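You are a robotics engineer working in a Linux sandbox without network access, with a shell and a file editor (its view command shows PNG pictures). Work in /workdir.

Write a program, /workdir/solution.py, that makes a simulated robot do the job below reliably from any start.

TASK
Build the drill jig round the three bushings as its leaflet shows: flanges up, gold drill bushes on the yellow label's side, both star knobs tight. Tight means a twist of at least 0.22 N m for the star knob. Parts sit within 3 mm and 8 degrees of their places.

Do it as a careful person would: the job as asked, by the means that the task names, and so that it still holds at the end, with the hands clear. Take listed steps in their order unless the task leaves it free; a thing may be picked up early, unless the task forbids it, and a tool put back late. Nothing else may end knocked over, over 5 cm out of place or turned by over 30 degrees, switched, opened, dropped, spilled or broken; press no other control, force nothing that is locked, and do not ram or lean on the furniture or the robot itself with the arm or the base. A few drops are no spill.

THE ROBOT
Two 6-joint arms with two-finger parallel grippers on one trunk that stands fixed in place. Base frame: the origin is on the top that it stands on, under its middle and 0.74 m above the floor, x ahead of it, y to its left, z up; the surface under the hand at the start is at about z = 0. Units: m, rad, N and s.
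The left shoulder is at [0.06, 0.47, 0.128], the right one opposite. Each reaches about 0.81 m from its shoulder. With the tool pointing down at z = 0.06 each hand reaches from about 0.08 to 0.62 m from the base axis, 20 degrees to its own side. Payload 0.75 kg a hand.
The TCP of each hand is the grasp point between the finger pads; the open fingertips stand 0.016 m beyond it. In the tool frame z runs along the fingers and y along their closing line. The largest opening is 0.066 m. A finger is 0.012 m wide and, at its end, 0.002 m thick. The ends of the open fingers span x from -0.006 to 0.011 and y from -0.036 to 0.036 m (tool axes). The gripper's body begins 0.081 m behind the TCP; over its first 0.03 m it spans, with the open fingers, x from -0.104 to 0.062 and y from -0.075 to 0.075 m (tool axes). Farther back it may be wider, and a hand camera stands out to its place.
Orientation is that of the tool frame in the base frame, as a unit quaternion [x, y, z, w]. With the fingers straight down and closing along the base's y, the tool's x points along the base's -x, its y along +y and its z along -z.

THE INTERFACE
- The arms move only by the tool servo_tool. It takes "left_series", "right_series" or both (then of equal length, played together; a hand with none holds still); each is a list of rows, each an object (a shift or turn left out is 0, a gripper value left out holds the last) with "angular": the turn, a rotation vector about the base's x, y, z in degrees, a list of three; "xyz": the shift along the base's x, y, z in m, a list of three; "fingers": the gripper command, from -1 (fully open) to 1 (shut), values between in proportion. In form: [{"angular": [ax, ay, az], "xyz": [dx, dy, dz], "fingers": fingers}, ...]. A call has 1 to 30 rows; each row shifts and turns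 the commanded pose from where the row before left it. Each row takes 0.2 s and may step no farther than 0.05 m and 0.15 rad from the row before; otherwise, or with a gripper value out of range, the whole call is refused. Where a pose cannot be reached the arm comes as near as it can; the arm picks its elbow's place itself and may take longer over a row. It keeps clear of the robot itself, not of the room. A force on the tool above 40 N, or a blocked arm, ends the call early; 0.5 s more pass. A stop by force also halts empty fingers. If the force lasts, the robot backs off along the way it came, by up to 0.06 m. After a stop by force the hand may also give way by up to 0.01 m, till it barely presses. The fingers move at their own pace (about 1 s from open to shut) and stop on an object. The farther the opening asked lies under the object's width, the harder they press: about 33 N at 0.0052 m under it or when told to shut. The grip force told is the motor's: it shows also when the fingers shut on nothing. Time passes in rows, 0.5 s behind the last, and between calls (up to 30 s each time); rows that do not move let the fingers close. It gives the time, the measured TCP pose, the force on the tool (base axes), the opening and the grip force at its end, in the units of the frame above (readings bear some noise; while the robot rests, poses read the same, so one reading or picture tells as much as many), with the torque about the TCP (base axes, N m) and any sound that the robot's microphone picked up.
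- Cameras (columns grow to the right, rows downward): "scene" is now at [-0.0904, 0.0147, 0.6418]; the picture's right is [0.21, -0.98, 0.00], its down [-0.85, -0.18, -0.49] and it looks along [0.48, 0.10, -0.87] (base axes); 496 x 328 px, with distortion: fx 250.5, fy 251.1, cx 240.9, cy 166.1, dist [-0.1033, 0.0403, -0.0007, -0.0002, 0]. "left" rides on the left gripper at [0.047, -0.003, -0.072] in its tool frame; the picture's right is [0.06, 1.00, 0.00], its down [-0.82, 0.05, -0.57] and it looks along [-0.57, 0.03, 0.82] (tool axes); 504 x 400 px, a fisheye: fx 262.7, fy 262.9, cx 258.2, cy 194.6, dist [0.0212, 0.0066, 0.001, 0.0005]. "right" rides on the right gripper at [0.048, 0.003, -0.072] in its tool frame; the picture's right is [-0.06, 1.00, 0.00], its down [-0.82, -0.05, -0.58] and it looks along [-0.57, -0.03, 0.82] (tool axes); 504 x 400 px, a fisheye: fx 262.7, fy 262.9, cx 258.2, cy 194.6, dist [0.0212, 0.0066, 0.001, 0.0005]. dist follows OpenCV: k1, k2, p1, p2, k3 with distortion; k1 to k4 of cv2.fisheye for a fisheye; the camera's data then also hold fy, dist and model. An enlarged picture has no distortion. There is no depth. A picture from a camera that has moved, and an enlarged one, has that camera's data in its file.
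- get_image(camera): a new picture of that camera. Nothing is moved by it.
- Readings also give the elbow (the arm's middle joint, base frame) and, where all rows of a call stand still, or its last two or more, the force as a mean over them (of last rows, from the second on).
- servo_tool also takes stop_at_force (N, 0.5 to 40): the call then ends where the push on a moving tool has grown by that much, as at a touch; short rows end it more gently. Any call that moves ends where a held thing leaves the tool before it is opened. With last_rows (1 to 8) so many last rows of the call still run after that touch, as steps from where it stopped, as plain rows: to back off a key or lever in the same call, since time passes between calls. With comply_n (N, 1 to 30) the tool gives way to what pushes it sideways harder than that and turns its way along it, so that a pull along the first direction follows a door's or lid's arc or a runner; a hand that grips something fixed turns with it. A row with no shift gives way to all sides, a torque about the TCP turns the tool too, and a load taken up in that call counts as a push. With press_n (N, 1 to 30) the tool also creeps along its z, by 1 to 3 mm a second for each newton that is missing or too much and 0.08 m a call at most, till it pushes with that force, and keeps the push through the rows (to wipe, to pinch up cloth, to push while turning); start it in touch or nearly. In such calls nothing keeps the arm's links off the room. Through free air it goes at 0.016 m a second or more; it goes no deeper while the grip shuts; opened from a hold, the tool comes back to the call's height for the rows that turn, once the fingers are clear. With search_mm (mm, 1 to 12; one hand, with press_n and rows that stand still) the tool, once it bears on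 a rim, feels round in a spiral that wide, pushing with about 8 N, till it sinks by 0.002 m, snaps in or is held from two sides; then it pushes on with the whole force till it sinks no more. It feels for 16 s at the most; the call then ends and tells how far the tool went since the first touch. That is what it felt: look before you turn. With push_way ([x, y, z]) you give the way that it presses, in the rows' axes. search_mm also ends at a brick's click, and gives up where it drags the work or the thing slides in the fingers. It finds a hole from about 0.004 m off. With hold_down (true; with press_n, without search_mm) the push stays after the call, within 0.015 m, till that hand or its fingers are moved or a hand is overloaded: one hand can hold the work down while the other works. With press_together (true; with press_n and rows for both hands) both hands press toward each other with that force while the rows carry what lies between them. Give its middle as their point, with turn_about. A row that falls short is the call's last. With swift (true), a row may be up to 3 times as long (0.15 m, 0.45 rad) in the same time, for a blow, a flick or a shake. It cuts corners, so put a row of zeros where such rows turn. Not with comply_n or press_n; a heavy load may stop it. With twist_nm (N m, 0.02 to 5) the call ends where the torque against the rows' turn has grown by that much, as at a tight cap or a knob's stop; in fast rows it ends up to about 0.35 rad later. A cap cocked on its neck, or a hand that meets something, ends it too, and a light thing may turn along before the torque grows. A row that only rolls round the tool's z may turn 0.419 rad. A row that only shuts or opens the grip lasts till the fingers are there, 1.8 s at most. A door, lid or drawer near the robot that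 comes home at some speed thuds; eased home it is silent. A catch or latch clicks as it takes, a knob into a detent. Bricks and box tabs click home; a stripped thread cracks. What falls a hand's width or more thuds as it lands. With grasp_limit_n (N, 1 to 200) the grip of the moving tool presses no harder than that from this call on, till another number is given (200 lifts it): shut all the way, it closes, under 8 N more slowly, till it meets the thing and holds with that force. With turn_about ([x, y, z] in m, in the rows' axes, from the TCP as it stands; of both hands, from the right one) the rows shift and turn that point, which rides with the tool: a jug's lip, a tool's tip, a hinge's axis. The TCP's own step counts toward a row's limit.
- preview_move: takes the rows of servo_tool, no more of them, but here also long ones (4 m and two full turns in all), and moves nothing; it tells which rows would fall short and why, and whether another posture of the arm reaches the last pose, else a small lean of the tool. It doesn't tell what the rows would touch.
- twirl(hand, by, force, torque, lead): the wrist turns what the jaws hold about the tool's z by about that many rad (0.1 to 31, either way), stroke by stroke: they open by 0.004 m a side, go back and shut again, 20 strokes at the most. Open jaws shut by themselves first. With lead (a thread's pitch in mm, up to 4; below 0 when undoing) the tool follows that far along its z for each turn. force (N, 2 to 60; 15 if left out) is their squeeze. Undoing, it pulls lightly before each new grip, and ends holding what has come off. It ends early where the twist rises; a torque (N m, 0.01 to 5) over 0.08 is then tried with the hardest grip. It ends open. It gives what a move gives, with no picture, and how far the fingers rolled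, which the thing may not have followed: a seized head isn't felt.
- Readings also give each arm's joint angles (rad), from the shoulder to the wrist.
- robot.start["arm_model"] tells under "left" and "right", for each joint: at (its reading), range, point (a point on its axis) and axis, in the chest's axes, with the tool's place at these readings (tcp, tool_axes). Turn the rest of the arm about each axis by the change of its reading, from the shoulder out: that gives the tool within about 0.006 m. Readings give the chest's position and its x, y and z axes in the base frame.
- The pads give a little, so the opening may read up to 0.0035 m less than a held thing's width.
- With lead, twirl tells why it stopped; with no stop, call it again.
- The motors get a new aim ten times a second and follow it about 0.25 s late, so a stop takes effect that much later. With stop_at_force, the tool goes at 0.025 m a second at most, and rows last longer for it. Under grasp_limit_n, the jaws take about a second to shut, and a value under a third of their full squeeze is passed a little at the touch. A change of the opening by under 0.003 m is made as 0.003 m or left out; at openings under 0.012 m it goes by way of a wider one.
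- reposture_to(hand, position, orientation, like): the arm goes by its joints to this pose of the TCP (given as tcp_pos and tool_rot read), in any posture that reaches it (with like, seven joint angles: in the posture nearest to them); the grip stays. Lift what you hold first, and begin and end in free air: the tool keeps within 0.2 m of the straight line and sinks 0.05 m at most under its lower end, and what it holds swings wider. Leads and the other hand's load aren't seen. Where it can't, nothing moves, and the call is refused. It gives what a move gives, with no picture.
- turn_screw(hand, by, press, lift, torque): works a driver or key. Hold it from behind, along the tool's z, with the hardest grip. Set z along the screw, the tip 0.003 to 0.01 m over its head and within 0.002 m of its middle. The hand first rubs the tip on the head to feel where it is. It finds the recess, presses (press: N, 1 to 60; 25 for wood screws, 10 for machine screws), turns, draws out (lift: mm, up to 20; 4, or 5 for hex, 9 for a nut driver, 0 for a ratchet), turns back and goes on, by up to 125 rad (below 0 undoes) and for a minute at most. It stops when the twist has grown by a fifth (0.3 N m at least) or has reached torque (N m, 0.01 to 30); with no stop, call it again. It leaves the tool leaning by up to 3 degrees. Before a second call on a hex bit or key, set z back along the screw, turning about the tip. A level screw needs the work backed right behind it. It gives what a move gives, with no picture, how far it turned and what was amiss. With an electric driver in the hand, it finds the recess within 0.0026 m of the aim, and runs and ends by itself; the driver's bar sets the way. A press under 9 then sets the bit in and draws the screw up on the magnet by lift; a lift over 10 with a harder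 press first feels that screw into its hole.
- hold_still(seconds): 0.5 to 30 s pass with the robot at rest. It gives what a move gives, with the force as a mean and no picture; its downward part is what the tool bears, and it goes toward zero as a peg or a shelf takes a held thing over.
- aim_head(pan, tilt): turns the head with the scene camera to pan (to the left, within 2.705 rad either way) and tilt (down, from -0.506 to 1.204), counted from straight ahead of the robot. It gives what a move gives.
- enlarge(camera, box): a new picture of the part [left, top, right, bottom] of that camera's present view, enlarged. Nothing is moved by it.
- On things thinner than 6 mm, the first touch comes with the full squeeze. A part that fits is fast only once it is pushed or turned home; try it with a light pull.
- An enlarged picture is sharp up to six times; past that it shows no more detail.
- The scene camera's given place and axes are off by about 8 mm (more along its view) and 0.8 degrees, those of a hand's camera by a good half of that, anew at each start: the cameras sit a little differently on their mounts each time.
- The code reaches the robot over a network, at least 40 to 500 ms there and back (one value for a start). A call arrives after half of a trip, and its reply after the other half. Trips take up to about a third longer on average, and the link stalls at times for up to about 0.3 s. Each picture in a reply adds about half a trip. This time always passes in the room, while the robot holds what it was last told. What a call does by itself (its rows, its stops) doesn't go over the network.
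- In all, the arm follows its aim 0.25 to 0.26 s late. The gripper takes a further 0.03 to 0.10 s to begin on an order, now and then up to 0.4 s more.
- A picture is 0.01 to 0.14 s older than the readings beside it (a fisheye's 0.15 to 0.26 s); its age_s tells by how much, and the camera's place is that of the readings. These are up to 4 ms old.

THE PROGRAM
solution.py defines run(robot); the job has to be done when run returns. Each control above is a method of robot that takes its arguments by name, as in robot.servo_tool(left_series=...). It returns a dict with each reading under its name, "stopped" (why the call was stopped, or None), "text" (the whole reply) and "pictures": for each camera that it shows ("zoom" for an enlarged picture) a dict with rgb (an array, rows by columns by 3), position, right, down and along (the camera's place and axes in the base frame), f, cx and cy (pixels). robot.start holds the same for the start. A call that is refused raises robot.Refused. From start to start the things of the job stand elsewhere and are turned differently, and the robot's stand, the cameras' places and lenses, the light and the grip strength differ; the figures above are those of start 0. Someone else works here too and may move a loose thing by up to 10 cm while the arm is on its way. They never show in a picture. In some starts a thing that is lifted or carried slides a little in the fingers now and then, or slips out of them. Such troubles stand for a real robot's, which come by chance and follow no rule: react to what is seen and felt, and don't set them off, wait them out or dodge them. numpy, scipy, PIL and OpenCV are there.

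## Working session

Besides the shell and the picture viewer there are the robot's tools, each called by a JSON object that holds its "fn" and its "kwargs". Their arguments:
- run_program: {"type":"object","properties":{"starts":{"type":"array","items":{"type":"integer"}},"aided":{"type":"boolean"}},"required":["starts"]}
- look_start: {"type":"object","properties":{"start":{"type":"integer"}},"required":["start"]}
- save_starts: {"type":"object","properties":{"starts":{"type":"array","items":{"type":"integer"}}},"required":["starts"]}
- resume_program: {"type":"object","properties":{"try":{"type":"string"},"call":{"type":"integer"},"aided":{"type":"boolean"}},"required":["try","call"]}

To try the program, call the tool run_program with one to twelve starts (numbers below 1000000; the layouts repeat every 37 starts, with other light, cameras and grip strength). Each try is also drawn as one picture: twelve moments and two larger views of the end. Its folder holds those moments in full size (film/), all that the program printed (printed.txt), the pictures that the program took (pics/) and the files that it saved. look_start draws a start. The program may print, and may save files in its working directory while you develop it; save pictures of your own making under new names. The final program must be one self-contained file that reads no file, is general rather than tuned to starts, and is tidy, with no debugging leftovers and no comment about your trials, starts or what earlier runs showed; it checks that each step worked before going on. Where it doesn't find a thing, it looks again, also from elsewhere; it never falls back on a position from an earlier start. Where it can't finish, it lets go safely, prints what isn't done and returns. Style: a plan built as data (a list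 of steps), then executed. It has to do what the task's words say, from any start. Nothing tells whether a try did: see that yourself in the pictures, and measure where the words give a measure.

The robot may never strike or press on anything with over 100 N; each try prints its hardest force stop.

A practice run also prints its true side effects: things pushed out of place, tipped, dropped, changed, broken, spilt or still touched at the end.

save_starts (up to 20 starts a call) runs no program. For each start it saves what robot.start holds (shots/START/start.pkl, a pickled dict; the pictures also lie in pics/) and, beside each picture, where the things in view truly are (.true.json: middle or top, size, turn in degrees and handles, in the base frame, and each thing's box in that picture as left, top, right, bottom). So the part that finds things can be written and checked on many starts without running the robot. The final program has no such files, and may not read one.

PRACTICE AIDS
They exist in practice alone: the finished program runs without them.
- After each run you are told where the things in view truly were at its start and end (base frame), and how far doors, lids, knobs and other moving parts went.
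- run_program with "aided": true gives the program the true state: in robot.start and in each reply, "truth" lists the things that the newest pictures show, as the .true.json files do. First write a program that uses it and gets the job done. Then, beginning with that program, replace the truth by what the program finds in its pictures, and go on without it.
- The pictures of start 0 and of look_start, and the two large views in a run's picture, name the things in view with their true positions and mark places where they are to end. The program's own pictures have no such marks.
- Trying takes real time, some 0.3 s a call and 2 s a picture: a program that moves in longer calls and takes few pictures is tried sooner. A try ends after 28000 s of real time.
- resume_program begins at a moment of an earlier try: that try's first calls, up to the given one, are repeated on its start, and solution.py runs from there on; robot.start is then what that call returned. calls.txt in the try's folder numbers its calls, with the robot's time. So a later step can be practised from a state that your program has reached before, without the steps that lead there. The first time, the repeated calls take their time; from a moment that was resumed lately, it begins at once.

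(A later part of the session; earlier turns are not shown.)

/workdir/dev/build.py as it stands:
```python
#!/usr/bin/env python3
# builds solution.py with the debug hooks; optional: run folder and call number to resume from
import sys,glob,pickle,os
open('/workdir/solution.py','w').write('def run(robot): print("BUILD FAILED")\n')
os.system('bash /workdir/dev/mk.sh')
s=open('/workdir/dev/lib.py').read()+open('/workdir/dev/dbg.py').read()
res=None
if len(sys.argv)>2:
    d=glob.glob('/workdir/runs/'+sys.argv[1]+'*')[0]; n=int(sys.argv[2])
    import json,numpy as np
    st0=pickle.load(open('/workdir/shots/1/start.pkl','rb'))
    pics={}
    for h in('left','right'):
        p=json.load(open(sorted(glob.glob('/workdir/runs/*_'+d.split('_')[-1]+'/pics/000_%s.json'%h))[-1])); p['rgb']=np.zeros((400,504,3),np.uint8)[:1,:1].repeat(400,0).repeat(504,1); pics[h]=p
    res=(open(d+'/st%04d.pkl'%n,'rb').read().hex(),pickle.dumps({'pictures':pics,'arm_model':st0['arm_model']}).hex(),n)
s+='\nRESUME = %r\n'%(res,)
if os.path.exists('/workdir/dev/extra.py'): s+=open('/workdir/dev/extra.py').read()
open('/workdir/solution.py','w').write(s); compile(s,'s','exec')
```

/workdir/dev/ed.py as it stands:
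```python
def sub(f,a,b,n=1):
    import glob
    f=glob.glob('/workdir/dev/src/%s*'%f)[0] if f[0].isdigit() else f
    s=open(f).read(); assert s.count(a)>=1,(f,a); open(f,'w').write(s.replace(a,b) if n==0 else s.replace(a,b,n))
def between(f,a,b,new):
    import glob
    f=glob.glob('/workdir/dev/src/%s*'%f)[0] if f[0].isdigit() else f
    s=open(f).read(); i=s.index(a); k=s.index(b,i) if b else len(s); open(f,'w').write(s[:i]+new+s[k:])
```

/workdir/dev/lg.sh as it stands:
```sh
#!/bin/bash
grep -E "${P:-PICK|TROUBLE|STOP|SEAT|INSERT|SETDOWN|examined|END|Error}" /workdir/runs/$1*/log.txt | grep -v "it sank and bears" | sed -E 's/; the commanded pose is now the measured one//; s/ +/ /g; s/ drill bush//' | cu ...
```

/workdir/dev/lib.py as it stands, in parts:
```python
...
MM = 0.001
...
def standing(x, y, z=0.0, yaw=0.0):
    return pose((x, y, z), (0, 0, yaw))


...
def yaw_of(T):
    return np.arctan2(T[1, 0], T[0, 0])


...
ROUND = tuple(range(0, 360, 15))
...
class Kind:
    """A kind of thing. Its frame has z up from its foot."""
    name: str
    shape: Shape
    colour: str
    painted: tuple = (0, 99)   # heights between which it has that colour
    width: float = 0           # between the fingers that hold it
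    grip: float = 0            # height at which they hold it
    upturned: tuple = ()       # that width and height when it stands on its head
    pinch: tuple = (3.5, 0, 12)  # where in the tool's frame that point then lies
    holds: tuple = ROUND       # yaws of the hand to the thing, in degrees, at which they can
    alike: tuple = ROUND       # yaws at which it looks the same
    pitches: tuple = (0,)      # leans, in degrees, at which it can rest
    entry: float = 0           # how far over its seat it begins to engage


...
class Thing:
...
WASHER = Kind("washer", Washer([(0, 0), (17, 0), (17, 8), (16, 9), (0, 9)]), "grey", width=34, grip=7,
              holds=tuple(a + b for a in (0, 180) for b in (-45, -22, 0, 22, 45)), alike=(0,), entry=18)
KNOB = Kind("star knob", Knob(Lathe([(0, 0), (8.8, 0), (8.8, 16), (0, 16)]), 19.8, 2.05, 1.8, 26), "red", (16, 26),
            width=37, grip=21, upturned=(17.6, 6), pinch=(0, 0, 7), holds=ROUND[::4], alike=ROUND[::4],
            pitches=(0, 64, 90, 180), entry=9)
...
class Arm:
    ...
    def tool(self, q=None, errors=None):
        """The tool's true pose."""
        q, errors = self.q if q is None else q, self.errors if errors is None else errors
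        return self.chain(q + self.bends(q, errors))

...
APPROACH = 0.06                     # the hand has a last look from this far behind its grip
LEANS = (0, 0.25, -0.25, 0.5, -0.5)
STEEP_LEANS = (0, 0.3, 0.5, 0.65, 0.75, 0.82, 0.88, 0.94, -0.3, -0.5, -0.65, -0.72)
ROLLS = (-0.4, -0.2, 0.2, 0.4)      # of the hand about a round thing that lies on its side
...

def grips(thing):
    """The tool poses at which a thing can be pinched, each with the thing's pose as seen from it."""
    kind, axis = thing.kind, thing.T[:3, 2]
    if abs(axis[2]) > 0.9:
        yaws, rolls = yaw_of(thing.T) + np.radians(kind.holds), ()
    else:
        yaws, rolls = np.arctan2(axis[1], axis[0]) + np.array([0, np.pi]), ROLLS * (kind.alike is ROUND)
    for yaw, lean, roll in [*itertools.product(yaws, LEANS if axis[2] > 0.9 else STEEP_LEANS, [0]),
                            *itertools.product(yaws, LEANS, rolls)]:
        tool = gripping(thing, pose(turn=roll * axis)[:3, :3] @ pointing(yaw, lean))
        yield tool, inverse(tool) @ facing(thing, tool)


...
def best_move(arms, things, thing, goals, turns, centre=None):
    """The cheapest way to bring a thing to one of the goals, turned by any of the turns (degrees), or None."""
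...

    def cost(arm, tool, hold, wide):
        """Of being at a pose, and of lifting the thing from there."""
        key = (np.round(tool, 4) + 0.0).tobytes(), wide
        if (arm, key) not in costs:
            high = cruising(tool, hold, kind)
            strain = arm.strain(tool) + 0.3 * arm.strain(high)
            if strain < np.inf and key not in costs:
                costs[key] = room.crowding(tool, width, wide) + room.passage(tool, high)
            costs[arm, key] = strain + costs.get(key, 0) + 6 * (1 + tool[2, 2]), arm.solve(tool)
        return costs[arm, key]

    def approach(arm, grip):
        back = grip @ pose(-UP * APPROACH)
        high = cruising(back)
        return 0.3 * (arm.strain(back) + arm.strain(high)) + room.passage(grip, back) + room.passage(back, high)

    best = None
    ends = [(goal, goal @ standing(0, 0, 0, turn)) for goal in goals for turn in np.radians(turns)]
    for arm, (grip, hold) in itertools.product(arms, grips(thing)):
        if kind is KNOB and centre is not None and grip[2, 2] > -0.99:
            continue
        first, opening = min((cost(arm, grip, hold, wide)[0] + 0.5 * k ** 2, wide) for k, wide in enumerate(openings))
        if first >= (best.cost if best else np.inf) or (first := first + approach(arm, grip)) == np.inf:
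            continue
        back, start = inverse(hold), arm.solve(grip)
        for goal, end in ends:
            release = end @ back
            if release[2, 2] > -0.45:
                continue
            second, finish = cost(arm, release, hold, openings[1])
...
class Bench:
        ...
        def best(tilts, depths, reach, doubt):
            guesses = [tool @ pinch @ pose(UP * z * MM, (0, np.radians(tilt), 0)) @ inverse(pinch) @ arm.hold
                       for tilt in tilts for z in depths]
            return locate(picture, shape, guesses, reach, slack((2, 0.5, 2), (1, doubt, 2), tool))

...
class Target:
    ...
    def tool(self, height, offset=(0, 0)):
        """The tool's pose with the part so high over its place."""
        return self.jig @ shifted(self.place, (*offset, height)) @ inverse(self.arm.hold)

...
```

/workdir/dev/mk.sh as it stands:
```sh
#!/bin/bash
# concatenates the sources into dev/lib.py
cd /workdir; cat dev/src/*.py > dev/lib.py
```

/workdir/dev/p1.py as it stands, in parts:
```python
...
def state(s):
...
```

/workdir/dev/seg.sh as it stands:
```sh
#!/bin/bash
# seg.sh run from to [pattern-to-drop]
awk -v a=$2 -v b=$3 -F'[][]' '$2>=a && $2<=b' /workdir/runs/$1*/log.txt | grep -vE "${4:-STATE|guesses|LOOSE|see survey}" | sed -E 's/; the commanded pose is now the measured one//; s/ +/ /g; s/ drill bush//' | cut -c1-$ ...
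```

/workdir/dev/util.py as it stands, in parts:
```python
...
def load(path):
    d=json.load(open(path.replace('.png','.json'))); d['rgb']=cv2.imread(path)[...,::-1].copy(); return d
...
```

```bash
cd /workdir/dev; cat > r2.py <<'EOF'
import json,glob,numpy as np,pickle,re
rows=[]
for s in range(20):
    seen={}
    for f in glob.glob('/workdir/shots/%d/pics/*.true.json'%s):
        d=json.load(open(f))
        for t in (d if isinstance(d,list) else d.get('things',d)):
            if 'middle' in t: seen[(t['name'],tuple(np.round(t['middle'],3)))]=t
    for (n,m) in seen:
        if n in('jig base','vee block','bush block'): continue
        for y in(.47,-.47): rows.append((round(float(np.hypot(m[0]-.06,m[1]-y)),3),s,n[:12],[float(v) for v in m[:2]]))
rows.sort(); print(len(rows)//2); print(*rows[:14],sep='\n')
EOF
python3 r2.py; grep -h "^.[0-9]*. LOOSE 19" ../runs/04*/log.txt | grep -oE "(star|washe|pilla)[ ]*\[[^]]*\]" | tr -d '[]' | awk '{x=$2-60; y=($3<0?-$3:$3)-470; printf "%d %s %s %s\n", sqrt(x*x+y*y), $1,$2,$3}' | sort -n | head
```

```text
0

138 star 112. -342.
139 star 113. -341.
139 star 113. -341.
139 star 113. -341.
139 star 113. -341.
166 washe 198. 376.
169 pilla 37. 302.
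169 pilla 37. 302.
169 pilla 37. 302.
169 pilla 37. 302.
```

```bash
cd /workdir/dev; ls ../shots/1 ../shots/1/pics; head -c 500 ../shots/1/pics/*scene*.true.json; grep -h "^.[0-9]*. LOOSE 1[6-9]" ../runs/0[34]*/log.txt | grep -oE "[a-z]+[ ]*\[[^]]*\]" | tr -d '[]' | awk '{x=$2-60; y=($3<0?-$3:$3)-470; printf "%d %s\n", sqrt(x*x+y*y), $1}' | sort -n | uniq | head -20 | tr '\n' ';'
```

```text
../shots/1:
pics
start.pkl

../shots/1/pics:
000_left.json
000_left.png
000_left.true.json
000_right.json
000_right.png
000_right.true.json
000_scene.json
000_scene.png
000_scene.true.json
{"time_s": 0.0, "things": [{"name": "jig base", "centre": [0.304, 0.077, 0.045], "size": [0.28, 0.08, 0.09], "yaw": 97.0, "tilt": 0, "foot_top_z": [0.0, 0.09], "box": [194, 111, 288, 145]}, {"name": "locating spigot", "centre": [0.001, -0.263, 0.022], "size": [0.024, 0.024, 0.044], "yaw": 162.0, "tilt": 0, "foot_top_z": [0.0, 0.044], "box": [348, 246, 362, 256]}, {"name": "undrilled bushing", "centre": [0.284, 0.268, 0.013], "size": [0.044, 0.044, 0.026], "yaw": -77.0, "tilt": 0, "foot_top_z": [126 spigo;128 gold;133 gold;138 bushi;138 star;139 star;141 bushi;142 bushi;142 gold;146 spigo;149 bushi;149 spigo;151 washe;152 pilla;152 washe;154 bushi;156 bushi;157 bushi;157 washe;160 black;
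```

```bash
cd /workdir/dev; sed -i "s/'middle' in t/'centre' in t/; s/t\['middle'\]/t['centre']/" r2.py; python3 r2.py
```

```text
300
(0.129, 17, 'gold drill b', [0.188, -0.454])
(0.13, 8, 'locating spi', [0.073, -0.341])
(0.14, 9, 'gold drill b', [0.139, -0.354])
(0.143, 17, 'gold drill b', [0.189, -0.408])
(0.149, 17, 'locating spi', [0.199, -0.523])
(0.15, 11, 'locating spi', [0.101, -0.326])
(0.151, 3, 'undrilled bu', [0.211, 0.464])
(0.153, 11, 'slotted wash', [0.155, 0.35])
(0.153, 16, 'undrilled bu', [0.12, 0.329])
(0.157, 19, 'gold drill b', [0.142, -0.336])
(0.163, 11, 'black drill ', [0.219, -0.432])
(0.165, 3, 'undrilled bu', [0.202, 0.385])
(0.168, 5, 'undrilled bu', [0.206, 0.387])
(0.171, 17, 'gold drill b', [0.154, -0.327])
```

```bash
cd /workdir/dev; cat > e.py <<'EOF'
from ed import *
sub('50', "LEANS = (0, 0.25, -0.25, 0.5, -0.5)\n", "LEANS = (0, 0.25, -0.25, 0.5, -0.5, 0.65, -0.65, -0.78)\n")
sub('50', "*itertools.product(yaws, LEANS, rolls)]", "*itertools.product(yaws, LEANS[:5], rolls)]")
sub('50', '''        if kind is KNOB and centre is not None and grip[2, 2] > -0.99:
            continue
''', '''        if kind is KNOB and centre is not None and grip[2, 2] > -0.99 or best and leaning(grip) > best.cost:
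            continue
''')
sub('50', "costs.get(key, 0) + 6 * (1 + tool[2, 2]), arm", "costs.get(key, 0) + leaning(tool), arm")
sub('50', '''    def cost(arm, tool, hold, wide):''', '''    def leaning(tool):
        return 6 * (1 + tool[2, 2])

    def cost(arm, tool, hold, wide):''')
EOF
python3 e.py; bash mk.sh; cat > r3.py <<'EOF'
from p1 import *
j=state(13); print([a.wall for a in j.arms])
j.arms[1].wall=float(os.environ.get('WALL',.6))
rng=np.random.default_rng(0)
for name in sys.argv[1:]:
    kind=globals()[name]; print(name)
    for extra in (2,8,16):
        d=.112+kind.shape.high[0]+extra*MM; out=[]
        for b in (-20,10,40,70,100):
            spot=j.arms[1].shoulder*[1,1,0]+d*np.array([np.cos(np.radians(b)),np.sin(np.radians(b)),0]); s=''
            for rel in {KNOB:(0,15,30),WASHER:(0,60,90)}.get(kind,(7,)):
                t=Thing(kind,standing(*spot,np.radians(b+rel)))
                m=best_move(j.arms[1:],[j.base,t],t,[standing(.2,-.1,0)],(0,90,180,270))
                s+='%.0f(%.2f) '%(m.cost,-np.arcsin(m.grip[2,0])) if m else '---- '
            out.append(s)
        print('  d %.0f'%(d*1e3),'| '.join(out),flush=True)
EOF
time python3 r3.py KNOB WASHER SPIGOT GOLD BUSHING PILLAR
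```

```text
[0.83, np.float64(0.5994700973396374)]
KNOB
  d 134 ---- ---- ---- | 3(-0.25) 5(-0.50) 7(-0.65) | 6(-0.78) 8(-0.78) 7(-0.65) | 7(-0.78) 8(-0.78) 9(-0.78) | 6(-0.78) 8(-0.78) 10(-0.78) 
  d 140 ---- ---- ---- | 2(-0.25) 3(-0.25) 5(-0.50) | 6(-0.78) 7(-0.78) 5(-0.65) | 6(-0.78) 7(-0.78) 8(-0.78) | 3(-0.65) 7(-0.78) 8(-0.78) 
  d 148 ---- ---- ---- | 1(-0.25) 2(-0.25) 3(-0.50) | 3(-0.65) 5(-0.65) 4(-0.65) | 3(-0.65) 3(-0.65) 4(-0.65) | 3(-0.65) 3(-0.65) 4(-0.65) 
WASHER
  d 131 ---- ---- ---- | 3(-0.50) 4(-0.50) ---- | 6(-0.65) ---- ---- | ---- ---- ---- | 4(-0.65) ---- ---- 
  d 137 ---- 7(-0.65) ---- | 2(-0.50) 3(-0.50) ---- | 4(-0.65) ---- ---- | 4(-0.65) 4(-0.65) ---- | 4(-0.65) 4(-0.65) ---- 
  d 145 4(-0.50) ---- 4(-0.50) | 1(-0.25) 2(-0.50) ---- | 4(-0.65) 4(-0.65) 6(-0.65) | 4(-0.65) 4(-0.65) 6(-0.65) | 4(-0.65) 4(-0.65) ---- 
SPIGOT
  d 126 8(-0.78) | 3(-0.50) | 6(-0.78) | 6(-0.78) | 6(-0.78) 
  d 132 5(-0.65) | 2(-0.25) | 5(-0.78) | 5(-0.78) | 5(-0.78) 
  d 140 5(-0.65) | 2(-0.25) | 4(-0.65) | 5(-0.78) | 3(-0.65) 
GOLD
  d 122 ---- | 6(-0.50) | 9(-0.78) | 9(-0.78) | 9(-0.78) 
  d 128 11(-0.78) | 3(-0.50) | 7(-0.78) | 7(-0.78) | 7(-0.78) 
  d 136 5(-0.65) | 2(-0.25) | 4(-0.65) | 7(-0.78) | 3(-0.65) 
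BUSHING
  d 136 6(-0.65) | 2(-0.25) | 4(-0.65) | 6(-0.78) | 3(-0.65) 
  d 142 8(-0.78) | 2(-0.25) | 3(-0.65) | 3(-0.65) | 3(-0.65) 
  d 150 4(-0.50) | 1(-0.25) | 3(-0.65) | 3(-0.65) | 3(-0.65) 
PILLAR
  d 125 ---- | 4(-0.50) | 7(-0.78) | 7(-0.78) | 7(-0.78) 
  d 131 7(-0.65) | 3(-0.25) | 6(-0.78) | 6(-0.78) | 6(-0.78) 
  d 139 5(-0.65) | 2(-0.25) | 3(-0.65) | 6(-0.78) | 3(-0.65) 
real	0m33.181s
user	0m33.317s
sys	0m0.166s
```

```bash
cd /workdir/dev; cat > e.py <<'EOF'
from ed import *
sub('50', '''def grips(thing):
    """The tool poses at which a thing can be pinched, each with the thing's pose as seen from it."""
    kind, axis = thing.kind, thing.T[:3, 2]
    if abs(axis[2]) > 0.9:
        yaws, rolls = yaw_of(thing.T) + np.radians(kind.holds), ()
''', '''def grips(thing, aside):
    """The tool poses at which to pinch a thing, to fit it or to put it aside; each with the thing's pose from there."""
    kind, axis = thing.kind, thing.T[:3, 2]
    if abs(axis[2]) > 0.9:
        yaws, rolls = yaw_of(thing.T) + np.radians(kind.holds + kind.side_holds * aside), ()
''')
sub('50', "grips(thing)):", "grips(thing, centre is None)):")
sub('25', '''    alike: tuple = ROUND       # yaws at which it looks the same
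''', '''    side_holds: tuple = ()     # further yaws that will do for putting it aside
    alike: tuple = ROUND       # yaws at which it looks the same
''')
sub('25', '''              holds=tuple(a + b for a in (0, 180) for b in (-45, -22, 0, 22, 45)), alike=(0,), entry=18)''',
 '''              holds=tuple(a + b for a in (0, 180) for b in (-45, -22, 0, 22, 45)),
              side_holds=tuple(a + b for a in (0, 180) for b in (-72, -60, -33, -11, 11, 33, 60, 72)), alike=(0,), entry=18)''')
EOF
python3 e.py; bash mk.sh; grep -n "grips(" lib.py p*.py | cut -c1-120; sed -i 's/WASHER:(0,60,90)/WASHER:(10,60,90)/' r3.py; time python3 r3.py WASHER; WALL=.7 python3 r3.py WASHER KNOB
```

```text
lib.py:1232:def grips(thing, aside):
lib.py:1343:    for arm, (grip, hold) in itertools.product(arms, grips(thing, centre is None)):
[0.83, np.float64(0.5994700973396374)]
WASHER
  d 131 ---- ---- ---- | 3(-0.50) 3(-0.50) 4(-0.50) | 6(-0.65) ---- 5(-0.65) | ---- ---- ---- | 4(-0.65) 4(-0.65) 5(-0.65) 
  d 137 8(-0.65) 7(-0.65) ---- | 2(-0.50) 2(-0.50) 3(-0.50) | 4(-0.65) 4(-0.65) 4(-0.65) | 4(-0.65) 4(-0.65) 4(-0.65) | 4(-0.65) 4(-0.65) 4(-0.65) 
  d 145 5(0.65) 7(-0.65) 4(-0.50) | 1(-0.25) 1(-0.25) 2(-0.50) | 4(-0.65) 4(-0.65) 4(-0.65) | 4(-0.65) 4(-0.65) 4(-0.65) | 4(-0.65) 4(-0.65) 4(-0.65) 
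[0.83, np.float64(0.5994700973396374)]
WASHER
  d 131 3(-0.50) 3(-0.50) 4(-0.50) | 3(-0.50) 3(-0.50) 4(-0.50) | 3(-0.50) 3(-0.50) 4(-0.50) | 3(-0.50) 3(-0.50) 4(-0.50) | 3(-0.50) 3(-0.50) 4(-0.50) 
  d 137 2(-0.50) 2(-0.50) 3(-0.50) | 2(-0.50) 2(-0.50) 3(-0.50) | 2(-0.50) 2(-0.50) 3(-0.50) | 2(-0.50) 2(-0.50) 3(-0.50) | 2(-0.50) 2(-0.50) 3(-0.50) 
  d 145 1(-0.25) 1(-0.25) 2(-0.50) | 1(-0.25) 1(-0.25) 2(-0.50) | 1(-0.25) 1(-0.25) 2(-0.50) | 1(-0.25) 1(-0.25) 2(-0.50) | 1(-0.25) 1(-0.25) 2(-0.50) 
KNOB
  d 134 3(-0.25) 5(-0.50) ---- | 3(-0.25) 5(-0.50) 7(-0.65) | 3(-0.25) 4(-0.50) 7(-0.65) | 3(-0.25) 5(-0.50) 7(-0.65) | 3(-0.25) 5(-0.50) 7(-0.65) 
  d 140 2(-0.25) 3(-0.25) 5(-0.50) | 2(-0.25) 3(-0.25) 5(-0.50) | 2(-0.25) 3(-0.25) 4(-0.50) | 2(-0.25) 3(-0.25) 4(-0.50) | 2(-0.25) 3(-0.25) 5(-0.50) 
  d 148 1(-0.25) 2(-0.25) 3(-0.50) | 1(-0.25) 2(-0.25) 3(-0.50) | 1(-0.25) 2(-0.25) 3(-0.50) | 1(-0.25) 2(-0.25) 3(-0.50) | 1(-0.25) 2(-0.25) 3(-0.50) 
real	0m18.430s
user	0m18.655s
sys	0m0.124s
```

```bash
cd /workdir/dev; python3 build.py 044_start10 451; grep -c . ../solution.py; N=200 ./lg.sh 044_start92 | grep -B6 -A8 TROUBLE;  N=200 ./lg.sh 044_start75 | grep -B3 -A4 TROUBLE
```

```text
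1845
[671] SEAT black 0.74 [0.39 0.53 1.6 ] 0.0
[671] PICK t=1256 right black at [ 403. -286. 11.] pitch 0 lean 0.00 yaw -180 -> [220. -20. 0.] cost 0.23 open 31
[676] examined black [ 404. -281. 10.] 0 0.72 -> 0.71
[681] SETDOWN
[690] PICK t=1312 left black at [222. -19. 10.] pitch 0 lean 0.00 yaw 30 -> [351. 139. 61.] cost 0.36 open 31
[697] examined black [221. -19. 12.] 0 0.72 -> 0.62
[701] TROUBLE the fingers missed the black
[716] PICK t=1354 left black at [161. -79. 11.] pitch 0 lean 0.25 yaw 75 -> [351. 139. 61.] cost 0.74 open 31
[721] examined black [160. -76. 13.] 0 0.80 -> 0.54
[737] INSERT True [-62. 18. 61.] at [-61.92 18.99 62.76] tilt [-0.12 0.11] yaw 0.2 F [-2. 2. 15.]
[742] SEAT black 0.60 [0.03 0.21 0.02] 0.0
[746] END fitted 19 real 2115 s
[638] SEAT gold 0.68 [-0.31 0.03 1.57] -0.1
[638] PICK t=1236 right black at [ 393. -266. 11.] pitch 0 lean 0.00 yaw -75 -> [296. 14. 61.] cost 0.48 open 31
[643] examined black [ 387. -281. 2.] 0 0.75 -> 0.00
[643] TROUBLE the black is not where it was
[658] PICK t=1267 right black at [ 347. -225. 11.] pitch 0 lean 0.00 yaw -135 -> [296. 14. 61.] cost 0.42 open 31
[663] examined black [ 347. -223. 11.] 0 0.73 -> 0.70
[679] INSERT True [-62. 18. 61.] at [-62.78 18.39 62.25] tilt [-0.14 -0.38] yaw -14.9 F [ 2. 5. 13.]
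[684] SEAT black 0.68 [-0.11 0.65 0.63] -0.1
```

{"fn": "resume_program", "kwargs": {"try": "044_start10", "call": 451}}

```text
start 10: the program ran to its end; ended at 1419 s after 369 calls; force stops 0; side effects: none; picture: runs/045_start10/film.png
truly, at the start (base frame, m): jig base middle [0.335, 0.08, 0.045], turned -90.0 degrees; locating spigot middle [0.429, -0.319, 0.022], turned 2.0 degrees; undrilled bushing middle [0.466, 0.178, 0.013], turned -170.0 degrees; gold drill bush middle [0.379, -0.343, 0.011], turned -96.0 degrees; black drill bush middle [0.246, 0.268, 0.023], turned -112.0 degrees; locating spigot middle [0.225, -0.029, 0.022], turned -74.0 degrees; undrilled bushing middle [0.37, 0.29, 0.013], turned -54.0 degrees; gold drill bush middle [0.462, -0.24, 0.011], turned 158.0 degrees; black drill bush middle [0.466, 0.032, 0.011], turned 5.0 degrees; locating spigot middle [0.487, -0.072, 0.022], turned 129.0 degrees; undrilled bushing middle [0.272, 0.564, 0.013], turned -86.0 degrees; gold drill bush middle [0.211, -0.273, 0.011], turned -5.0 degrees; black drill bush middle [0.143, -0.031, 0.011], turned 162.0 degrees; bush plate middle [0.229, 0.154, 0.006], turned -86.0 degrees; spacer pillar middle [0.033, 0.299, 0.018], turned -179.0 degrees; slotted washer middle [0.121, 0.103, 0.005], turned 156.0 degrees
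truly, at the end (base frame, m): jig base middle [0.335, 0.08, 0.045], turned -90.0 degrees; gold drill bush middle [0.317, 0.08, 0.072], turned 124.0 degrees; black drill bush middle [0.353, 0.08, 0.072], turned -111.0 degrees; gold drill bush middle [0.317, 0.142, 0.072], turned -6.0 degrees; black drill bush middle [0.353, 0.018, 0.072], turned 7.0 degrees; gold drill bush middle [0.317, 0.018, 0.072], turned 131.0 degrees; black drill bush middle [0.353, 0.142, 0.072], turned -167.0 degrees; bush plate middle [0.335, 0.08, 0.066], turned -90.0 degrees; slotted washer middle [0.335, -0.036, 0.077], turned -92.0 degrees; spacer pillar middle [0.335, -0.035, 0.042], turned -97.0 degrees; slotted washer middle [0.336, 0.194, 0.077], turned -90.0 degrees; star knob middle [0.335, -0.035, 0.094], turned -29.0 degrees; star knob middle [0.335, 0.195, 0.094], turned -30.0 degrees; bush block middle [0.295, -0.199, 0.011], turned -90.0 degrees; vee block middle [0.63, 0.52, 0.023], turned -80.0 degrees; vee block middle [0.645, 0.605, 0.023], turned -97.0 degrees
fitted 19 tight 2 real 819 s
```

```bash
cd /workdir/dev; ./seg.sh 044_start92 690 704 | cut -c1-150; ./seg.sh 045_start10 451 470 affirm | cut -c1-150
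```

```text
[690] PICK t=1312 left black at [222. -19. 10.] pitch 0 lean 0.00 yaw 30 -> [351. 139. 61.] cost 0.36 open 31
[691] spread 50.0 -> 49.6 0.0
[693] affirm [-0. -1. 1. -0. -0. -0.] bias [ 1. -1. 5. -3. -5. 4.] 1.0 s
[695] affirm BIG [ 1. 3. -9. 0. 2. 0.] bias [ -1. -11. 6. 1. -9. -2.] 1.0 s
[696] move z 89.5 err [0.53 0.55 0.94] [ 0.17 -0.05 0.11] F [ 0. -1. 2.]
[697] see examine sup 0.62 n 216 d [-0.73 -0.12 -0.02] [-0.26 0.61 0. ]
[697] examined black [221. -19. 12.] 0 0.72 -> 0.62
[698] spread 31.0 -> 30.8 0.0
[699] move z 56.5 err [ 0.75 -0.28 1.43] [-0.12 0.14 -0.11] F [ 1. -2. 2.]
[700] move z 31.5 err [-0.45 -0.08 0.57] [-0.18 0.14 -0.12] F [ 1. -2. 2.]
[701] spread 0.0 -> 0.0 16.1
[701] TROUBLE the fingers missed the black
[702] spread 12.0 -> 12.0 0.0
[704] spread 66.0 -> 66.0 0.1
[451] STATE
[451] PICK t=0 right star knob at [ 112. -342. 13.] pitch 0 lean -0.65 yaw -114 -> [220. 0. 0.] cost 4.23 open 53
[452] spread 53.0 -> 52.8 0.0
[456] move z 74.4 err [ 1.18 -0.29 0.5 ] [ 0.28 -0.04 -0.08] F [0. 2. 2.]
[457] see examine sup 0.87 n 393 d [ 3.3 4.49 -0.38] [ 0.25 -0.11 12.28]
[457] examined star knob [ 115. -338. 15.] 0 0.77 -> 0.87
[458] move z 48.2 err [ 0.89 -0.22 0.13] [-0.3 0.17 0.14] F [1. 2. 3.]
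[459] move z 28.3 err [-0.88 0.24 0.11] [-0.19 0.25 0.27] F [0. 1. 2.]
[460] spread 0.0 -> 36.0 32.8
[461] move z 52.8 err [-0.94 -1.57 -2.48] [-0.19 0.16 0.07] F [-1. -1. -5.]
[461] SETDOWN
[465] see best sup 0.91 n 403 d [ 0.36 -0.06 0.09] [-0.31 -0.04 0.06]
[465] hold [0.07 0.21 7.11] axis [34.99 0.16] 
[466] move z 46.6 err [-0.36 3.97 2.33] [0.64 0.05 0.2 ] F [1. 1. 2.]
[467] move z 33.6 err [-0.31 0.17 1.13] [ 0.3 0.13 -0.05] F [-0. 0. 2.]
[468] move z 24.6 err [1.15 0.78 3.37] [ 0.44 -0.44 -0.11] F [-1. 1. 4.]
[468] release at [ 79.65 -115. 1.37] tilt [ 0.44 -0.44] yaw -105.5 F [-1. 1. 4.]
[469] spread 48.0 -> 47.9 0.0
[470] move z 45.4 err [-0.29 -1.56 1.88] [-0.04 -0.25 0.25] F [ 1. -0. -4.]
```

```bash
cd /workdir/dev; python3 build.py; tail -2 ../solution.py | cut -c1-50
```

```text
RESUME = None
```

{"fn": "run_program", "kwargs": {"starts": [20,21,22,23,24,25]}}

```text
start 20: the program ran to its end; ended at 1795 s after 955 calls; force stops 0; side effects: none; picture: runs/046_start20/film.png
truly, at the start (base frame, m): jig base middle [0.335, 0.03, 0.045], turned -90.0 degrees; locating spigot middle [0.445, -0.405, 0.022], turned 30.0 degrees; undrilled bushing middle [0.475, 0.356, 0.013], turned 80.0 degrees; gold drill bush middle [0.265, 0.008, 0.023], turned -108.0 degrees; black drill bush middle [0.283, -0.373, 0.011], turned -40.0 degrees; locating spigot middle [0.141, -0.342, 0.022], turned 102.0 degrees; undrilled bushing middle [0.31, 0.453, 0.013], turned -78.0 degrees; gold drill bush middle [0.481, -0.138, 0.011], turned -81.0 degrees; black drill bush middle [0.244, -0.122, 0.011], turned 20.0 degrees; locating spigot middle [0.39, -0.158, 0.022], turned -98.0 degrees; undrilled bushing middle [0.221, 0.273, 0.013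], turned 121.0 degrees; gold drill bush middle [0.479, -0.34, 0.011], turned -119.0 degrees; black drill bush middle [0.5, -0.245, 0.011], turned -53.0 degrees; bush plate middle [0.241, 0.034, 0.006], turned -86.0 degrees; spacer pillar middle [0.441, -0.02, 0.018], turned 150.0 degrees; slotted washer middle [0.351, 0.267, 0.005], turned 5.0 degrees
truly, at the end (base frame, m): jig base middle [0.335, 0.03, 0.045], turned -90.0 degrees; gold drill bush middle [0.317, -0.032, 0.072], turned -121.0 degrees; black drill bush middle [0.353, 0.092, 0.072], turned -165.0 degrees; gold drill bush middle [0.317, 0.03, 0.072], turned -65.0 degrees; black drill bush middle [0.353, -0.032, 0.072], turned -25.0 degrees; gold drill bush middle [0.317, 0.092, 0.072], turned 14.0 degrees; black drill bush middle [0.353, 0.03, 0.072], turned 41.0 degrees; bush plate middle [0.335, 0.03, 0.066], turned -90.0 degrees; spacer pillar middle [0.335, -0.085, 0.042], turned -166.0 degrees; slotted washer middle [0.336, 0.145, 0.077], turned -89.0 degrees; slotted washer middle [0.336, -0.085, 0.077], turned -89.0 degrees; star knob middle [0.335, -0.085, 0.094], turned -28.0 degrees; star knob middle [0.334, 0.145, 0.094], turned -119.0 degrees; bush block middle [0.295, -0.25, 0.011], turned -90.0 degrees; vee block middle [0.63, 0.47, 0.023], turned -80.0 degrees; vee block middle [0.645, 0.555, 0.023], turned -97.0 degrees
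Trying again: the bushing is not where it was.
Trying again: the right arm was at the end of its reach.
Trying again: the black drill bush is not where it was.
Trying again: the right arm was at the end of its reach.
fitted 19 tight 2 real 2324 s

start 21: the program ran to its end; ended at 1634 s after 873 calls; force stops 0; side effects: none; picture: runs/046_start21/film.png
truly, at the start (base frame, m): jig base middle [0.335, 0.08, 0.045], turned -90.0 degrees; locating spigot middle [0.131, -0.303, 0.022], turned 30.0 degrees; undrilled bushing middle [0.265, 0.301, 0.013], turned 66.0 degrees; gold drill bush middle [0.211, -0.097, 0.011], turned 72.0 degrees; black drill bush middle [0.262, 0.145, 0.023], turned -123.0 degrees; locating spigot middle [0.164, -0.034, 0.022], turned 161.0 degrees; undrilled bushing middle [0.449, 0.19, 0.013], turned 77.0 degrees; gold drill bush middle [0.292, -0.35, 0.011], turned 81.0 degrees; black drill bush middle [0.255, 0.105, 0.023], turned 93.0 degrees; locating spigot middle [0.43, -0.194, 0.022], turned 159.0 degrees; undrilled bushing middle [0.358, 0.316, 0.013], turned -36.0 degrees; gold drill bush middle [0.21, -0.129, 0.011], turned 11.0 degrees; black drill bush middle [0.461, -0.288, 0.011], turned -13.0 degrees; bush plate middle [0.238, 0.081, 0.006], turned -89.0 degrees; spacer pillar middle [0.06, 0.311, 0.018], turned 54.0 degrees; slotted washer middle [0.146, 0.266, 0.005], turned -49.0 degrees
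truly, at the end (base frame, m): jig base middle [0.335, 0.08, 0.045], turned -90.0 degrees; gold drill bush middle [0.317, 0.018, 0.072], turned 56.0 degrees; black drill bush middle [0.353, 0.141, 0.072], turned -102.0 degrees; gold drill bush middle [0.317, 0.141, 0.072], turned 141.0 degrees; black drill bush middle [0.353, 0.08, 0.072], turned 15.0 degrees; gold drill bush middle [0.317, 0.08, 0.072], turned 71.0 degrees; black drill bush middle [0.353, 0.018, 0.072], turned 48.0 degrees; bush plate middle [0.335, 0.08, 0.066], turned -90.0 degrees; spacer pillar middle [0.335, -0.035, 0.042], turned -125.0 degrees; slotted washer middle [0.335, -0.035, 0.077], turned -91.0 degrees; slotted washer middle [0.336, 0.195, 0.077], turned -89.0 degrees; star knob middle [0.335, -0.035, 0.094], turned -29.0 degrees; star knob middle [0.335, 0.195, 0.094], turned 90.0 degrees; bush block middle [0.295, -0.2, 0.011], turned -90.0 degrees; vee block middle [0.63, 0.52, 0.023], turned -80.0 degrees; vee block middle [0.645, 0.605, 0.023], turned -97.0 degrees
Trying again: the black drill bush was not seen in the fingers.
fitted 19 tight 2 real 1988 s

start 22: the program ran to its end; ended at 1577 s after 826 calls; force stops 0; side effects: none; picture: runs/046_start22/film.png
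truly, at the start (base frame, m): jig base middle [0.335, 0.08, 0.045], turned -90.0 degrees; locating spigot middle [0.112, -0.171, 0.022], turned -10.0 degrees; undrilled bushing middle [0.406, 0.382, 0.013], turned -123.0 degrees; gold drill bush middle [0.402, -0.085, 0.011], turned -162.0 degrees; black drill bush middle [0.461, -0.131, 0.011], turned 95.0 degrees; locating spigot middle [0.466, -0.067, 0.022], turned -61.0 degrees; undrilled bushing middle [0.366, 0.273, 0.013], turned 62.0 degrees; gold drill bush middle [0.513, -0.201, 0.011], turned 172.0 degrees; black drill bush middle [0.423, -0.233, 0.007], turned 101.0 degrees; locating spigot middle [0.121, -0.226, 0.022], turned -9.0 degrees; undrilled bushing middle [0.08, 0.086, 0.013], turned -60.0 degrees; gold drill bush middle [0.297, -0.349, 0.011], turned -72.0 degrees; black drill bush middle [0.202, -0.074, 0.011], turned 59.0 degrees; bush plate middle [0.236, 0.111, 0.006], turned -96.0 degrees; spacer pillar middle [0.106, 0.284, 0.018], turned -26.0 degrees; slotted washer middle [0.432, 0.104, 0.005], turned 142.0 degrees
truly, at the end (base frame, m): jig base middle [0.334, 0.08, 0.045], turned -90.0 degrees; gold drill bush middle [0.317, 0.08, 0.072], turned 146.0 degrees; black drill bush middle [0.353, 0.018, 0.072], turned 125.0 degrees; gold drill bush middle [0.316, 0.141, 0.072], turned -111.0 degrees; black drill bush middle [0.353, 0.08, 0.072], turned -83.0 degrees; gold drill bush middle [0.317, 0.018, 0.072], turned -33.0 degrees; black drill bush middle [0.352, 0.142, 0.072], turned 60.0 degrees; bush plate middle [0.334, 0.08, 0.066], turned -90.0 degrees; slotted washer middle [0.334, 0.195, 0.077], turned -89.0 degrees; spacer pillar middle [0.335, -0.035, 0.042],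 turned 60.0 degrees; slotted washer middle [0.335, -0.035, 0.077], turned -88.0 degrees; star knob middle [0.335, -0.035, 0.094], turned -87.0 degrees; star knob middle [0.334, 0.195, 0.094], turned -28.0 degrees; bush block middle [0.317, -0.2, 0.011], turned -79.0 degrees; vee block middle [0.63, 0.52, 0.023], turned -80.0 degrees; vee block middle [0.645, 0.605, 0.023], turned -97.0 degrees
Trying again: the fingers missed the pillar.
fitted 19 tight 2 real 1861 s

start 23: the program ran to its end; ended at 2177 s after 1025 calls; force stops 0; side effects: none; picture: runs/046_start23/film.png
truly, at the start (base frame, m): jig base middle [0.335, -0.02, 0.045], turned -90.0 degrees; locating spigot middle [0.457, -0.06, 0.022], turned -2.0 degrees; undrilled bushing middle [0.313, 0.169, 0.013], turned 102.0 degrees; gold drill bush middle [0.444, -0.12, 0.011], turned 6.0 degrees; black drill bush middle [0.235, -0.338, 0.011], turned 46.0 degrees; locating spigot middle [0.293, -0.418, 0.022], turned -48.0 degrees; undrilled bushing middle [0.182, 0.057, 0.013], turned 152.0 degrees; gold drill bush middle [0.228, -0.004, 0.011], turned 4.0 degrees; black drill bush middle [0.486, -0.168, 0.011], turned 142.0 degrees; locating spigot middle [0.208, -0.239, 0.022], turned 66.0 degrees; undrilled bushing middle [0.354, 0.279, 0.013], turned -70.0 degrees; gold drill bush middle [0.215, -0.1, 0.011], turned -127.0 degrees; black drill bush middle [0.308, -0.177, 0.007], turned 65.0 degrees; bush plate middle [0.106, -0.147, 0.006], turned -97.0 degrees; spacer pillar middle [0.198, 0.17, 0.018], turned 32.0 degrees; slotted washer middle [0.222, -0.051, 0.005], turned 148.0 degrees
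truly, at the end (base frame, m): jig base middle [0.335, -0.02, 0.045], turned -90.0 degrees; gold drill bush middle [0.317, 0.042, 0.072], turned -111.0 degrees; black drill bush middle [0.353, -0.02, 0.072], turned -179.0 degrees; undrilled bushing middle [0.335, 0.041, 0.047], turned 151.0 degrees; gold drill bush middle [0.317, -0.082, 0.072], turned -9.0 degrees; black drill bush middle [0.353, -0.082, 0.072], turned 157.0 degrees; gold drill bush middle [0.317, -0.02, 0.072], turned -157.0 degrees; black drill bush middle [0.308, -0.177, 0.007], turned 65.0 degrees; bush plate middle [0.335, -0.02, 0.066], turned -90.0 degrees; spacer pillar middle [0.335, -0.135, 0.042], turned 47.0 degrees; slotted washer middle [0.335, -0.135, 0.077], turned -89.0 degrees; slotted washer middle [0.335, 0.095, 0.077], turned -89.0 degrees; star knob middle [0.335, 0.095, 0.094], turned -88.0 degrees; star knob middle [0.335, -0.135, 0.094], turned 28.0 degrees; bush block middle [0.315, -0.281, 0.011], turned -87.0 degrees; vee block middle [0.63, 0.42, 0.023], turned -80.0 degrees
Trying again: no black drill bush can be reached.
Trying again: no black drill bush can be reached.
Trying again: the black drill bush is not where it was.
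Trying again: no black drill bush can be reached.
Trying again: no black drill bush can be reached.
Trying again: no black drill bush can be reached.
Trying again: no black drill bush was found.
Trying again: no black drill bush can be reached.
Trying again: no black drill bush can be reached.
Trying again: no black drill bush can be reached.
Trying again: no black drill bush was found.
Trying again: no black drill bush can be reached.
Not done: fit black drill bush (1 of 3).
fitted 18 tight 2 real 3844 s

start 24: the program ran to its end; ended at 1376 s after 786 calls; force stops 0; side effects: none; picture: runs/046_start24/film.png
truly, at the start (base frame, m): jig base middle [0.389, -0.056, 0.045], turned 91.0 degrees; locating spigot middle [0.107, -0.233, 0.022], turned -50.0 degrees; undrilled bushing middle [0.232, 0.221, 0.013], turned 37.0 degrees; gold drill bush middle [0.251, -0.176, 0.011], turned 94.0 degrees; black drill bush middle [0.266, 0.078, 0.023], turned -117.0 degrees; locating spigot middle [0.162, -0.183, 0.022], turned 7.0 degrees; undrilled bushing middle [0.212, 0.432, 0.013], turned -16.0 degrees; gold drill bush middle [0.321, -0.438, 0.011], turned -73.0 degrees; black drill bush middle [0.386, -0.385, 0.011], turned -51.0 degrees; locating spigot middle [0.365, -0.424, 0.022], turned 180.0 degrees; undrilled bushing middle [0.524, 0.289, 0.013], turned -18.0 degrees; gold drill bush middle [0.247, 0.03, 0.023], turned -53.0 degrees; black drill bush middle [0.307, -0.015, 0.011], turned -63.0 degrees; bush plate middle [0.274, 0.038, 0.006], turned -93.0 degrees; spacer pillar middle [0.126, 0.17, 0.018], turned 150.0 degrees; slotted washer middle [0.093, 0.001, 0.005], turned 47.0 degrees
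truly, at the end (base frame, m): jig base middle [0.389, -0.056, 0.045], turned 91.0 degrees; gold drill bush middle [0.408, -0.055, 0.072], turned 142.0 degrees; black drill bush middle [0.37, 0.006, 0.072], turned -116.0 degrees; gold drill bush middle [0.406, 0.007, 0.072], turned -8.0 degrees; black drill bush middle [0.373, -0.118, 0.072], turned 10.0 degrees; gold drill bush middle [0.409, -0.117, 0.072], turned -81.0 degrees; black drill bush middle [0.372, -0.056, 0.072], turned -30.0 degrees; bush plate middle [0.389, -0.056, 0.066], turned -89.0 degrees; spacer pillar middle [0.391, -0.171, 0.042], turned 121.0 degrees; slotted washer middle [0.391, -0.171, 0.077], turned 92.0 degrees; slotted washer middle [0.387, 0.059, 0.077], turned 89.0 degrees; star knob middle [0.387, 0.059, 0.094], turned -148.0 degrees; star knob middle [0.391, -0.171, 0.094], turned -89.0 degrees; bush block middle [0.295, -0.3, 0.011], turned -90.0 degrees; vee block middle [0.63, 0.42, 0.023], turned -80.0 degrees; vee block middle [0.645, 0.505, 0.023], turned -97.0 degrees
Trying again: the right arm was at the end of its reach.
fitted 19 tight 2 real 1495 s

start 25: the program ran to its end; ended at 1592 s after 851 calls; force stops 0; side effects: none; picture: runs/046_start25/film.png
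truly, at the start (base frame, m): jig base middle [0.335, 0.08, 0.045], turned -90.0 degrees; locating spigot middle [0.123, -0.261, 0.022], turned -38.0 degrees; undrilled bushing middle [0.35, 0.533, 0.013], turned -139.0 degrees; gold drill bush middle [0.223, -0.237, 0.011], turned -86.0 degrees; black drill bush middle [0.178, 0.044, 0.023], turned 108.0 degrees; locating spigot middle [0.439, -0.007, 0.022], turned -65.0 degrees; undrilled bushing middle [0.287, 0.286, 0.013], turned -81.0 degrees; gold drill bush middle [0.219, -0.03, 0.023], turned -66.0 degrees; black drill bush middle [0.282, -0.311, 0.011], turned -62.0 degrees; locating spigot middle [0.354, -0.332, 0.022], turned -153.0 degrees; undrilled bushing middle [0.263, 0.446, 0.013], turned 60.0 degrees; gold drill bush middle [0.161, -0.185, 0.011], turned -31.0 degrees; black drill bush middle [0.467, -0.217, 0.011], turned -150.0 degrees; bush plate middle [0.178, 0.059, 0.006], turned -62.0 degrees; spacer pillar middle [0.196, 0.437, 0.018], turned -179.0 degrees; slotted washer middle [0.431, 0.407, 0.005], turned 101.0 degrees
truly, at the end (base frame, m): jig base middle [0.334, 0.08, 0.045], turned -90.0 degrees; gold drill bush middle [0.316, 0.08, 0.072], turned -41.0 degrees; black drill bush middle [0.352, 0.142, 0.072], turned 152.0 degrees; gold drill bush middle [0.316, 0.142, 0.072], turned -51.0 degrees; black drill bush middle [0.353, 0.08, 0.072], turned 106.0 degrees; gold drill bush middle [0.317, 0.018, 0.072], turned -31.0 degrees; black drill bush middle [0.353, 0.018, 0.072], turned -104.0 degrees; bush plate middle [0.334, 0.08, 0.066], turned -90.0 degrees; spacer pillar middle [0.335, -0.035, 0.042], turned -75.0 degrees; slotted washer middle [0.334, 0.195, 0.077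], turned -89.0 degrees; slotted washer middle [0.335, -0.035, 0.077], turned -84.0 degrees; star knob middle [0.334, 0.195, 0.094], turned -146.0 degrees; star knob middle [0.335, -0.035, 0.094], turned -28.0 degrees; bush block middle [0.297, -0.176, 0.011], turned -84.0 degrees; vee block middle [0.63, 0.52, 0.023], turned -80.0 degrees; vee block middle [0.645, 0.605, 0.023], turned -97.0 degrees
Trying again: no gold drill bush can be reached.
Trying again: no gold drill bush can be reached.
fitted 19 tight 2 real 2416 s
```

```bash
cd /workdir/dev; N=300 ./lg.sh 046_start23 | tail -42 | cut -c1-120; grep "LOOSE" ../runs/046_start23/log.txt | cut -c1-1000 | head -1;  grep "LOOSE" ../runs/046_start23/log.txt | cut -c1-100 | tail -n +2; grep -n STATE ../runs/046_start23/log.txt | tr '\n' ' ' | sed 's/ STATE//g; s/[0-9]*://g'
```

```text
[874] examined black [ 355. -277. 33.] 180 0.35 -> 0.00
[874] TROUBLE no black can be reached
[891] examined black [ 352. -228. 25.] 0 0.56 -> 0.00
[892] examined black [ 354. -229. 35.] 180 0.48 -> 0.00
[893] examined black [ 301. -176. 5.] 90 0.44 -> 0.63
[894] examined black [ 301. -176. 5.] 90 0.44 -> 0.64
[895] examined black [ 305. -171. 7.] 0 0.42 -> 0.00
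[896] examined black [ 305. -172. 7.] 0 0.41 -> 0.00
[897] examined black [ 354. -275. 32.] 0 0.36 -> 0.00
[898] examined black [ 307. -149. 10.] 180 0.36 -> 0.00
[898] TROUBLE no black can be reached
[915] examined black [ 352. -228. 25.] 0 0.55 -> 0.00
[916] examined black [ 307. -149. 16.] 180 0.45 -> 0.00
[917] examined black [ 301. -176. 6.] 90 0.44 -> 0.61
[918] examined black [ 301. -176. 6.] 90 0.44 -> 0.67
[919] examined black [ 355. -278. 30.] 180 0.34 -> 0.00
[920] examined black [ 353. -276. 31.] 0 0.33 -> 0.00
[920] TROUBLE no black can be reached
[937] examined black [ 352. -228. 26.] 0 0.55 -> 0.00
[938] examined black [ 355. -228. 27.] 180 0.49 -> 0.00
[939] examined black [ 297. -176. 7.] 0 0.48 -> 0.00
[940] examined black [ 306. -172. 7.] 0 0.48 -> 0.00
[941] examined black [ 306. -149. 11.] 180 0.39 -> 0.00
[942] examined black [ 306. -150. 10.] 180 0.39 -> 0.00
[943] examined black [ 355. -277. 24.] 0 0.33 -> 0.00
[944] examined black [ 355. -277. 32.] 180 0.33 -> 0.00
[958] examined black [ 362. -335. 34.] 0 0.32 -> 0.00
[986] examined black [618. 396. 3.] 90 0.36 -> 0.36
[987] examined black [610. 398. 5.] 90 0.36 -> 0.00
[991] examined black [-62. 425. 7.] 90 0.38 -> 0.39
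[997] SEAT black 0.22 [-1.15 2.82 0.01] -0.0
[997] TROUBLE no black was found
[1014] examined black [ 351. -229. 26.] 0 0.59 -> 0.00
[1015] examined black [ 352. -230. 34.] 180 0.46 -> 0.00
[1016] examined black [ 353. -276. 31.] 0 0.46 -> 0.00
[1017] examined black [ 304. -172. 6.] 0 0.45 -> 0.00
[1018] examined black [ 305. -173. 7.] 0 0.45 -> 0.00
[1019] examined black [ 301. -178. 9.] 90 0.42 -> 0.63
[1020] examined black [ 306. -151. 16.] 180 0.38 -> 0.00
[1021] examined black [ 354. -278. 33.] 180 0.36 -> 0.00
[1021] TROUBLE no black can be reached
[1025] END fitted 18 real 3844 s
[50] LOOSE 19 of 19 plate [  98. -146.    6.] 0 0.99; washe [216. -50.   5.] 0 0.78; star  [456.  33.  13.] 0 0.76; washe [259. 371.   4.] 0 0.77; bushi [175.  58.  13.] 0 0.73; pilla [285. 310.  18.] 0 0.77; gold  [221.  -3.  11.] 0 0.82; gold  [ 208. -100.   10.] 0 0.80; bushi [307. 169.  13.] 0 0.66; star  [ 475. -312.   13.] 0 0.66; black [ 477. -168.   11.] 0 0.74; pilla [191. 171.  18.] 0 0.69; spigo [ 201. -240.   22.] 0 0.71; gold  [ 436. -120.   11.] 0 0.71; black [ 227. -339.   11.] 0 0.68; black [ 300. -177.    8.] 90 0.67; spigo [448. -60.  22.] 0 0.66; spigo [ 285. -420.   22.] 0 0.61; bushi [346. 278.  13.] 0 0.52
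[686] LOOSE 1 of 1 black [ 299. -177.   10.] 180 0.61
[697] LOOSE 1 of 1 black [ 290. -173.   11.] 0 0.54
[727] LOOSE 1 of 1 black [ 301. -177.    6.] 90 0.66
[749] LOOSE 1 of 1 black [ 301. -176.    6.] 90 0.66
[773] LOOSE 1 of 1 black [ 301. -177.    6.] 90 0.64
[847] LOOSE 0 of 1 
[874] LOOSE 1 of 1 black [ 301. -177.    9.] 90 0.66
[898] LOOSE 1 of 1 black [ 301. -176.    5.] 90 0.64
[920] LOOSE 1 of 1 black [ 301. -176.    6.] 90 0.67
[991] LOOSE 0 of 1 
[1021] LOOSE 1 of 1 black [ 301. -178.    9.] 90 0.63
[50] [76] [103] [130] [158] [183] [209] [235] [263] [299] [325] [352] [372] [398] [427] [483] [541] [566] [591] [619] [645] [673] [686] [697] [727] [749] [773] [852] [874] [898] [920] [997] [1021] 
```

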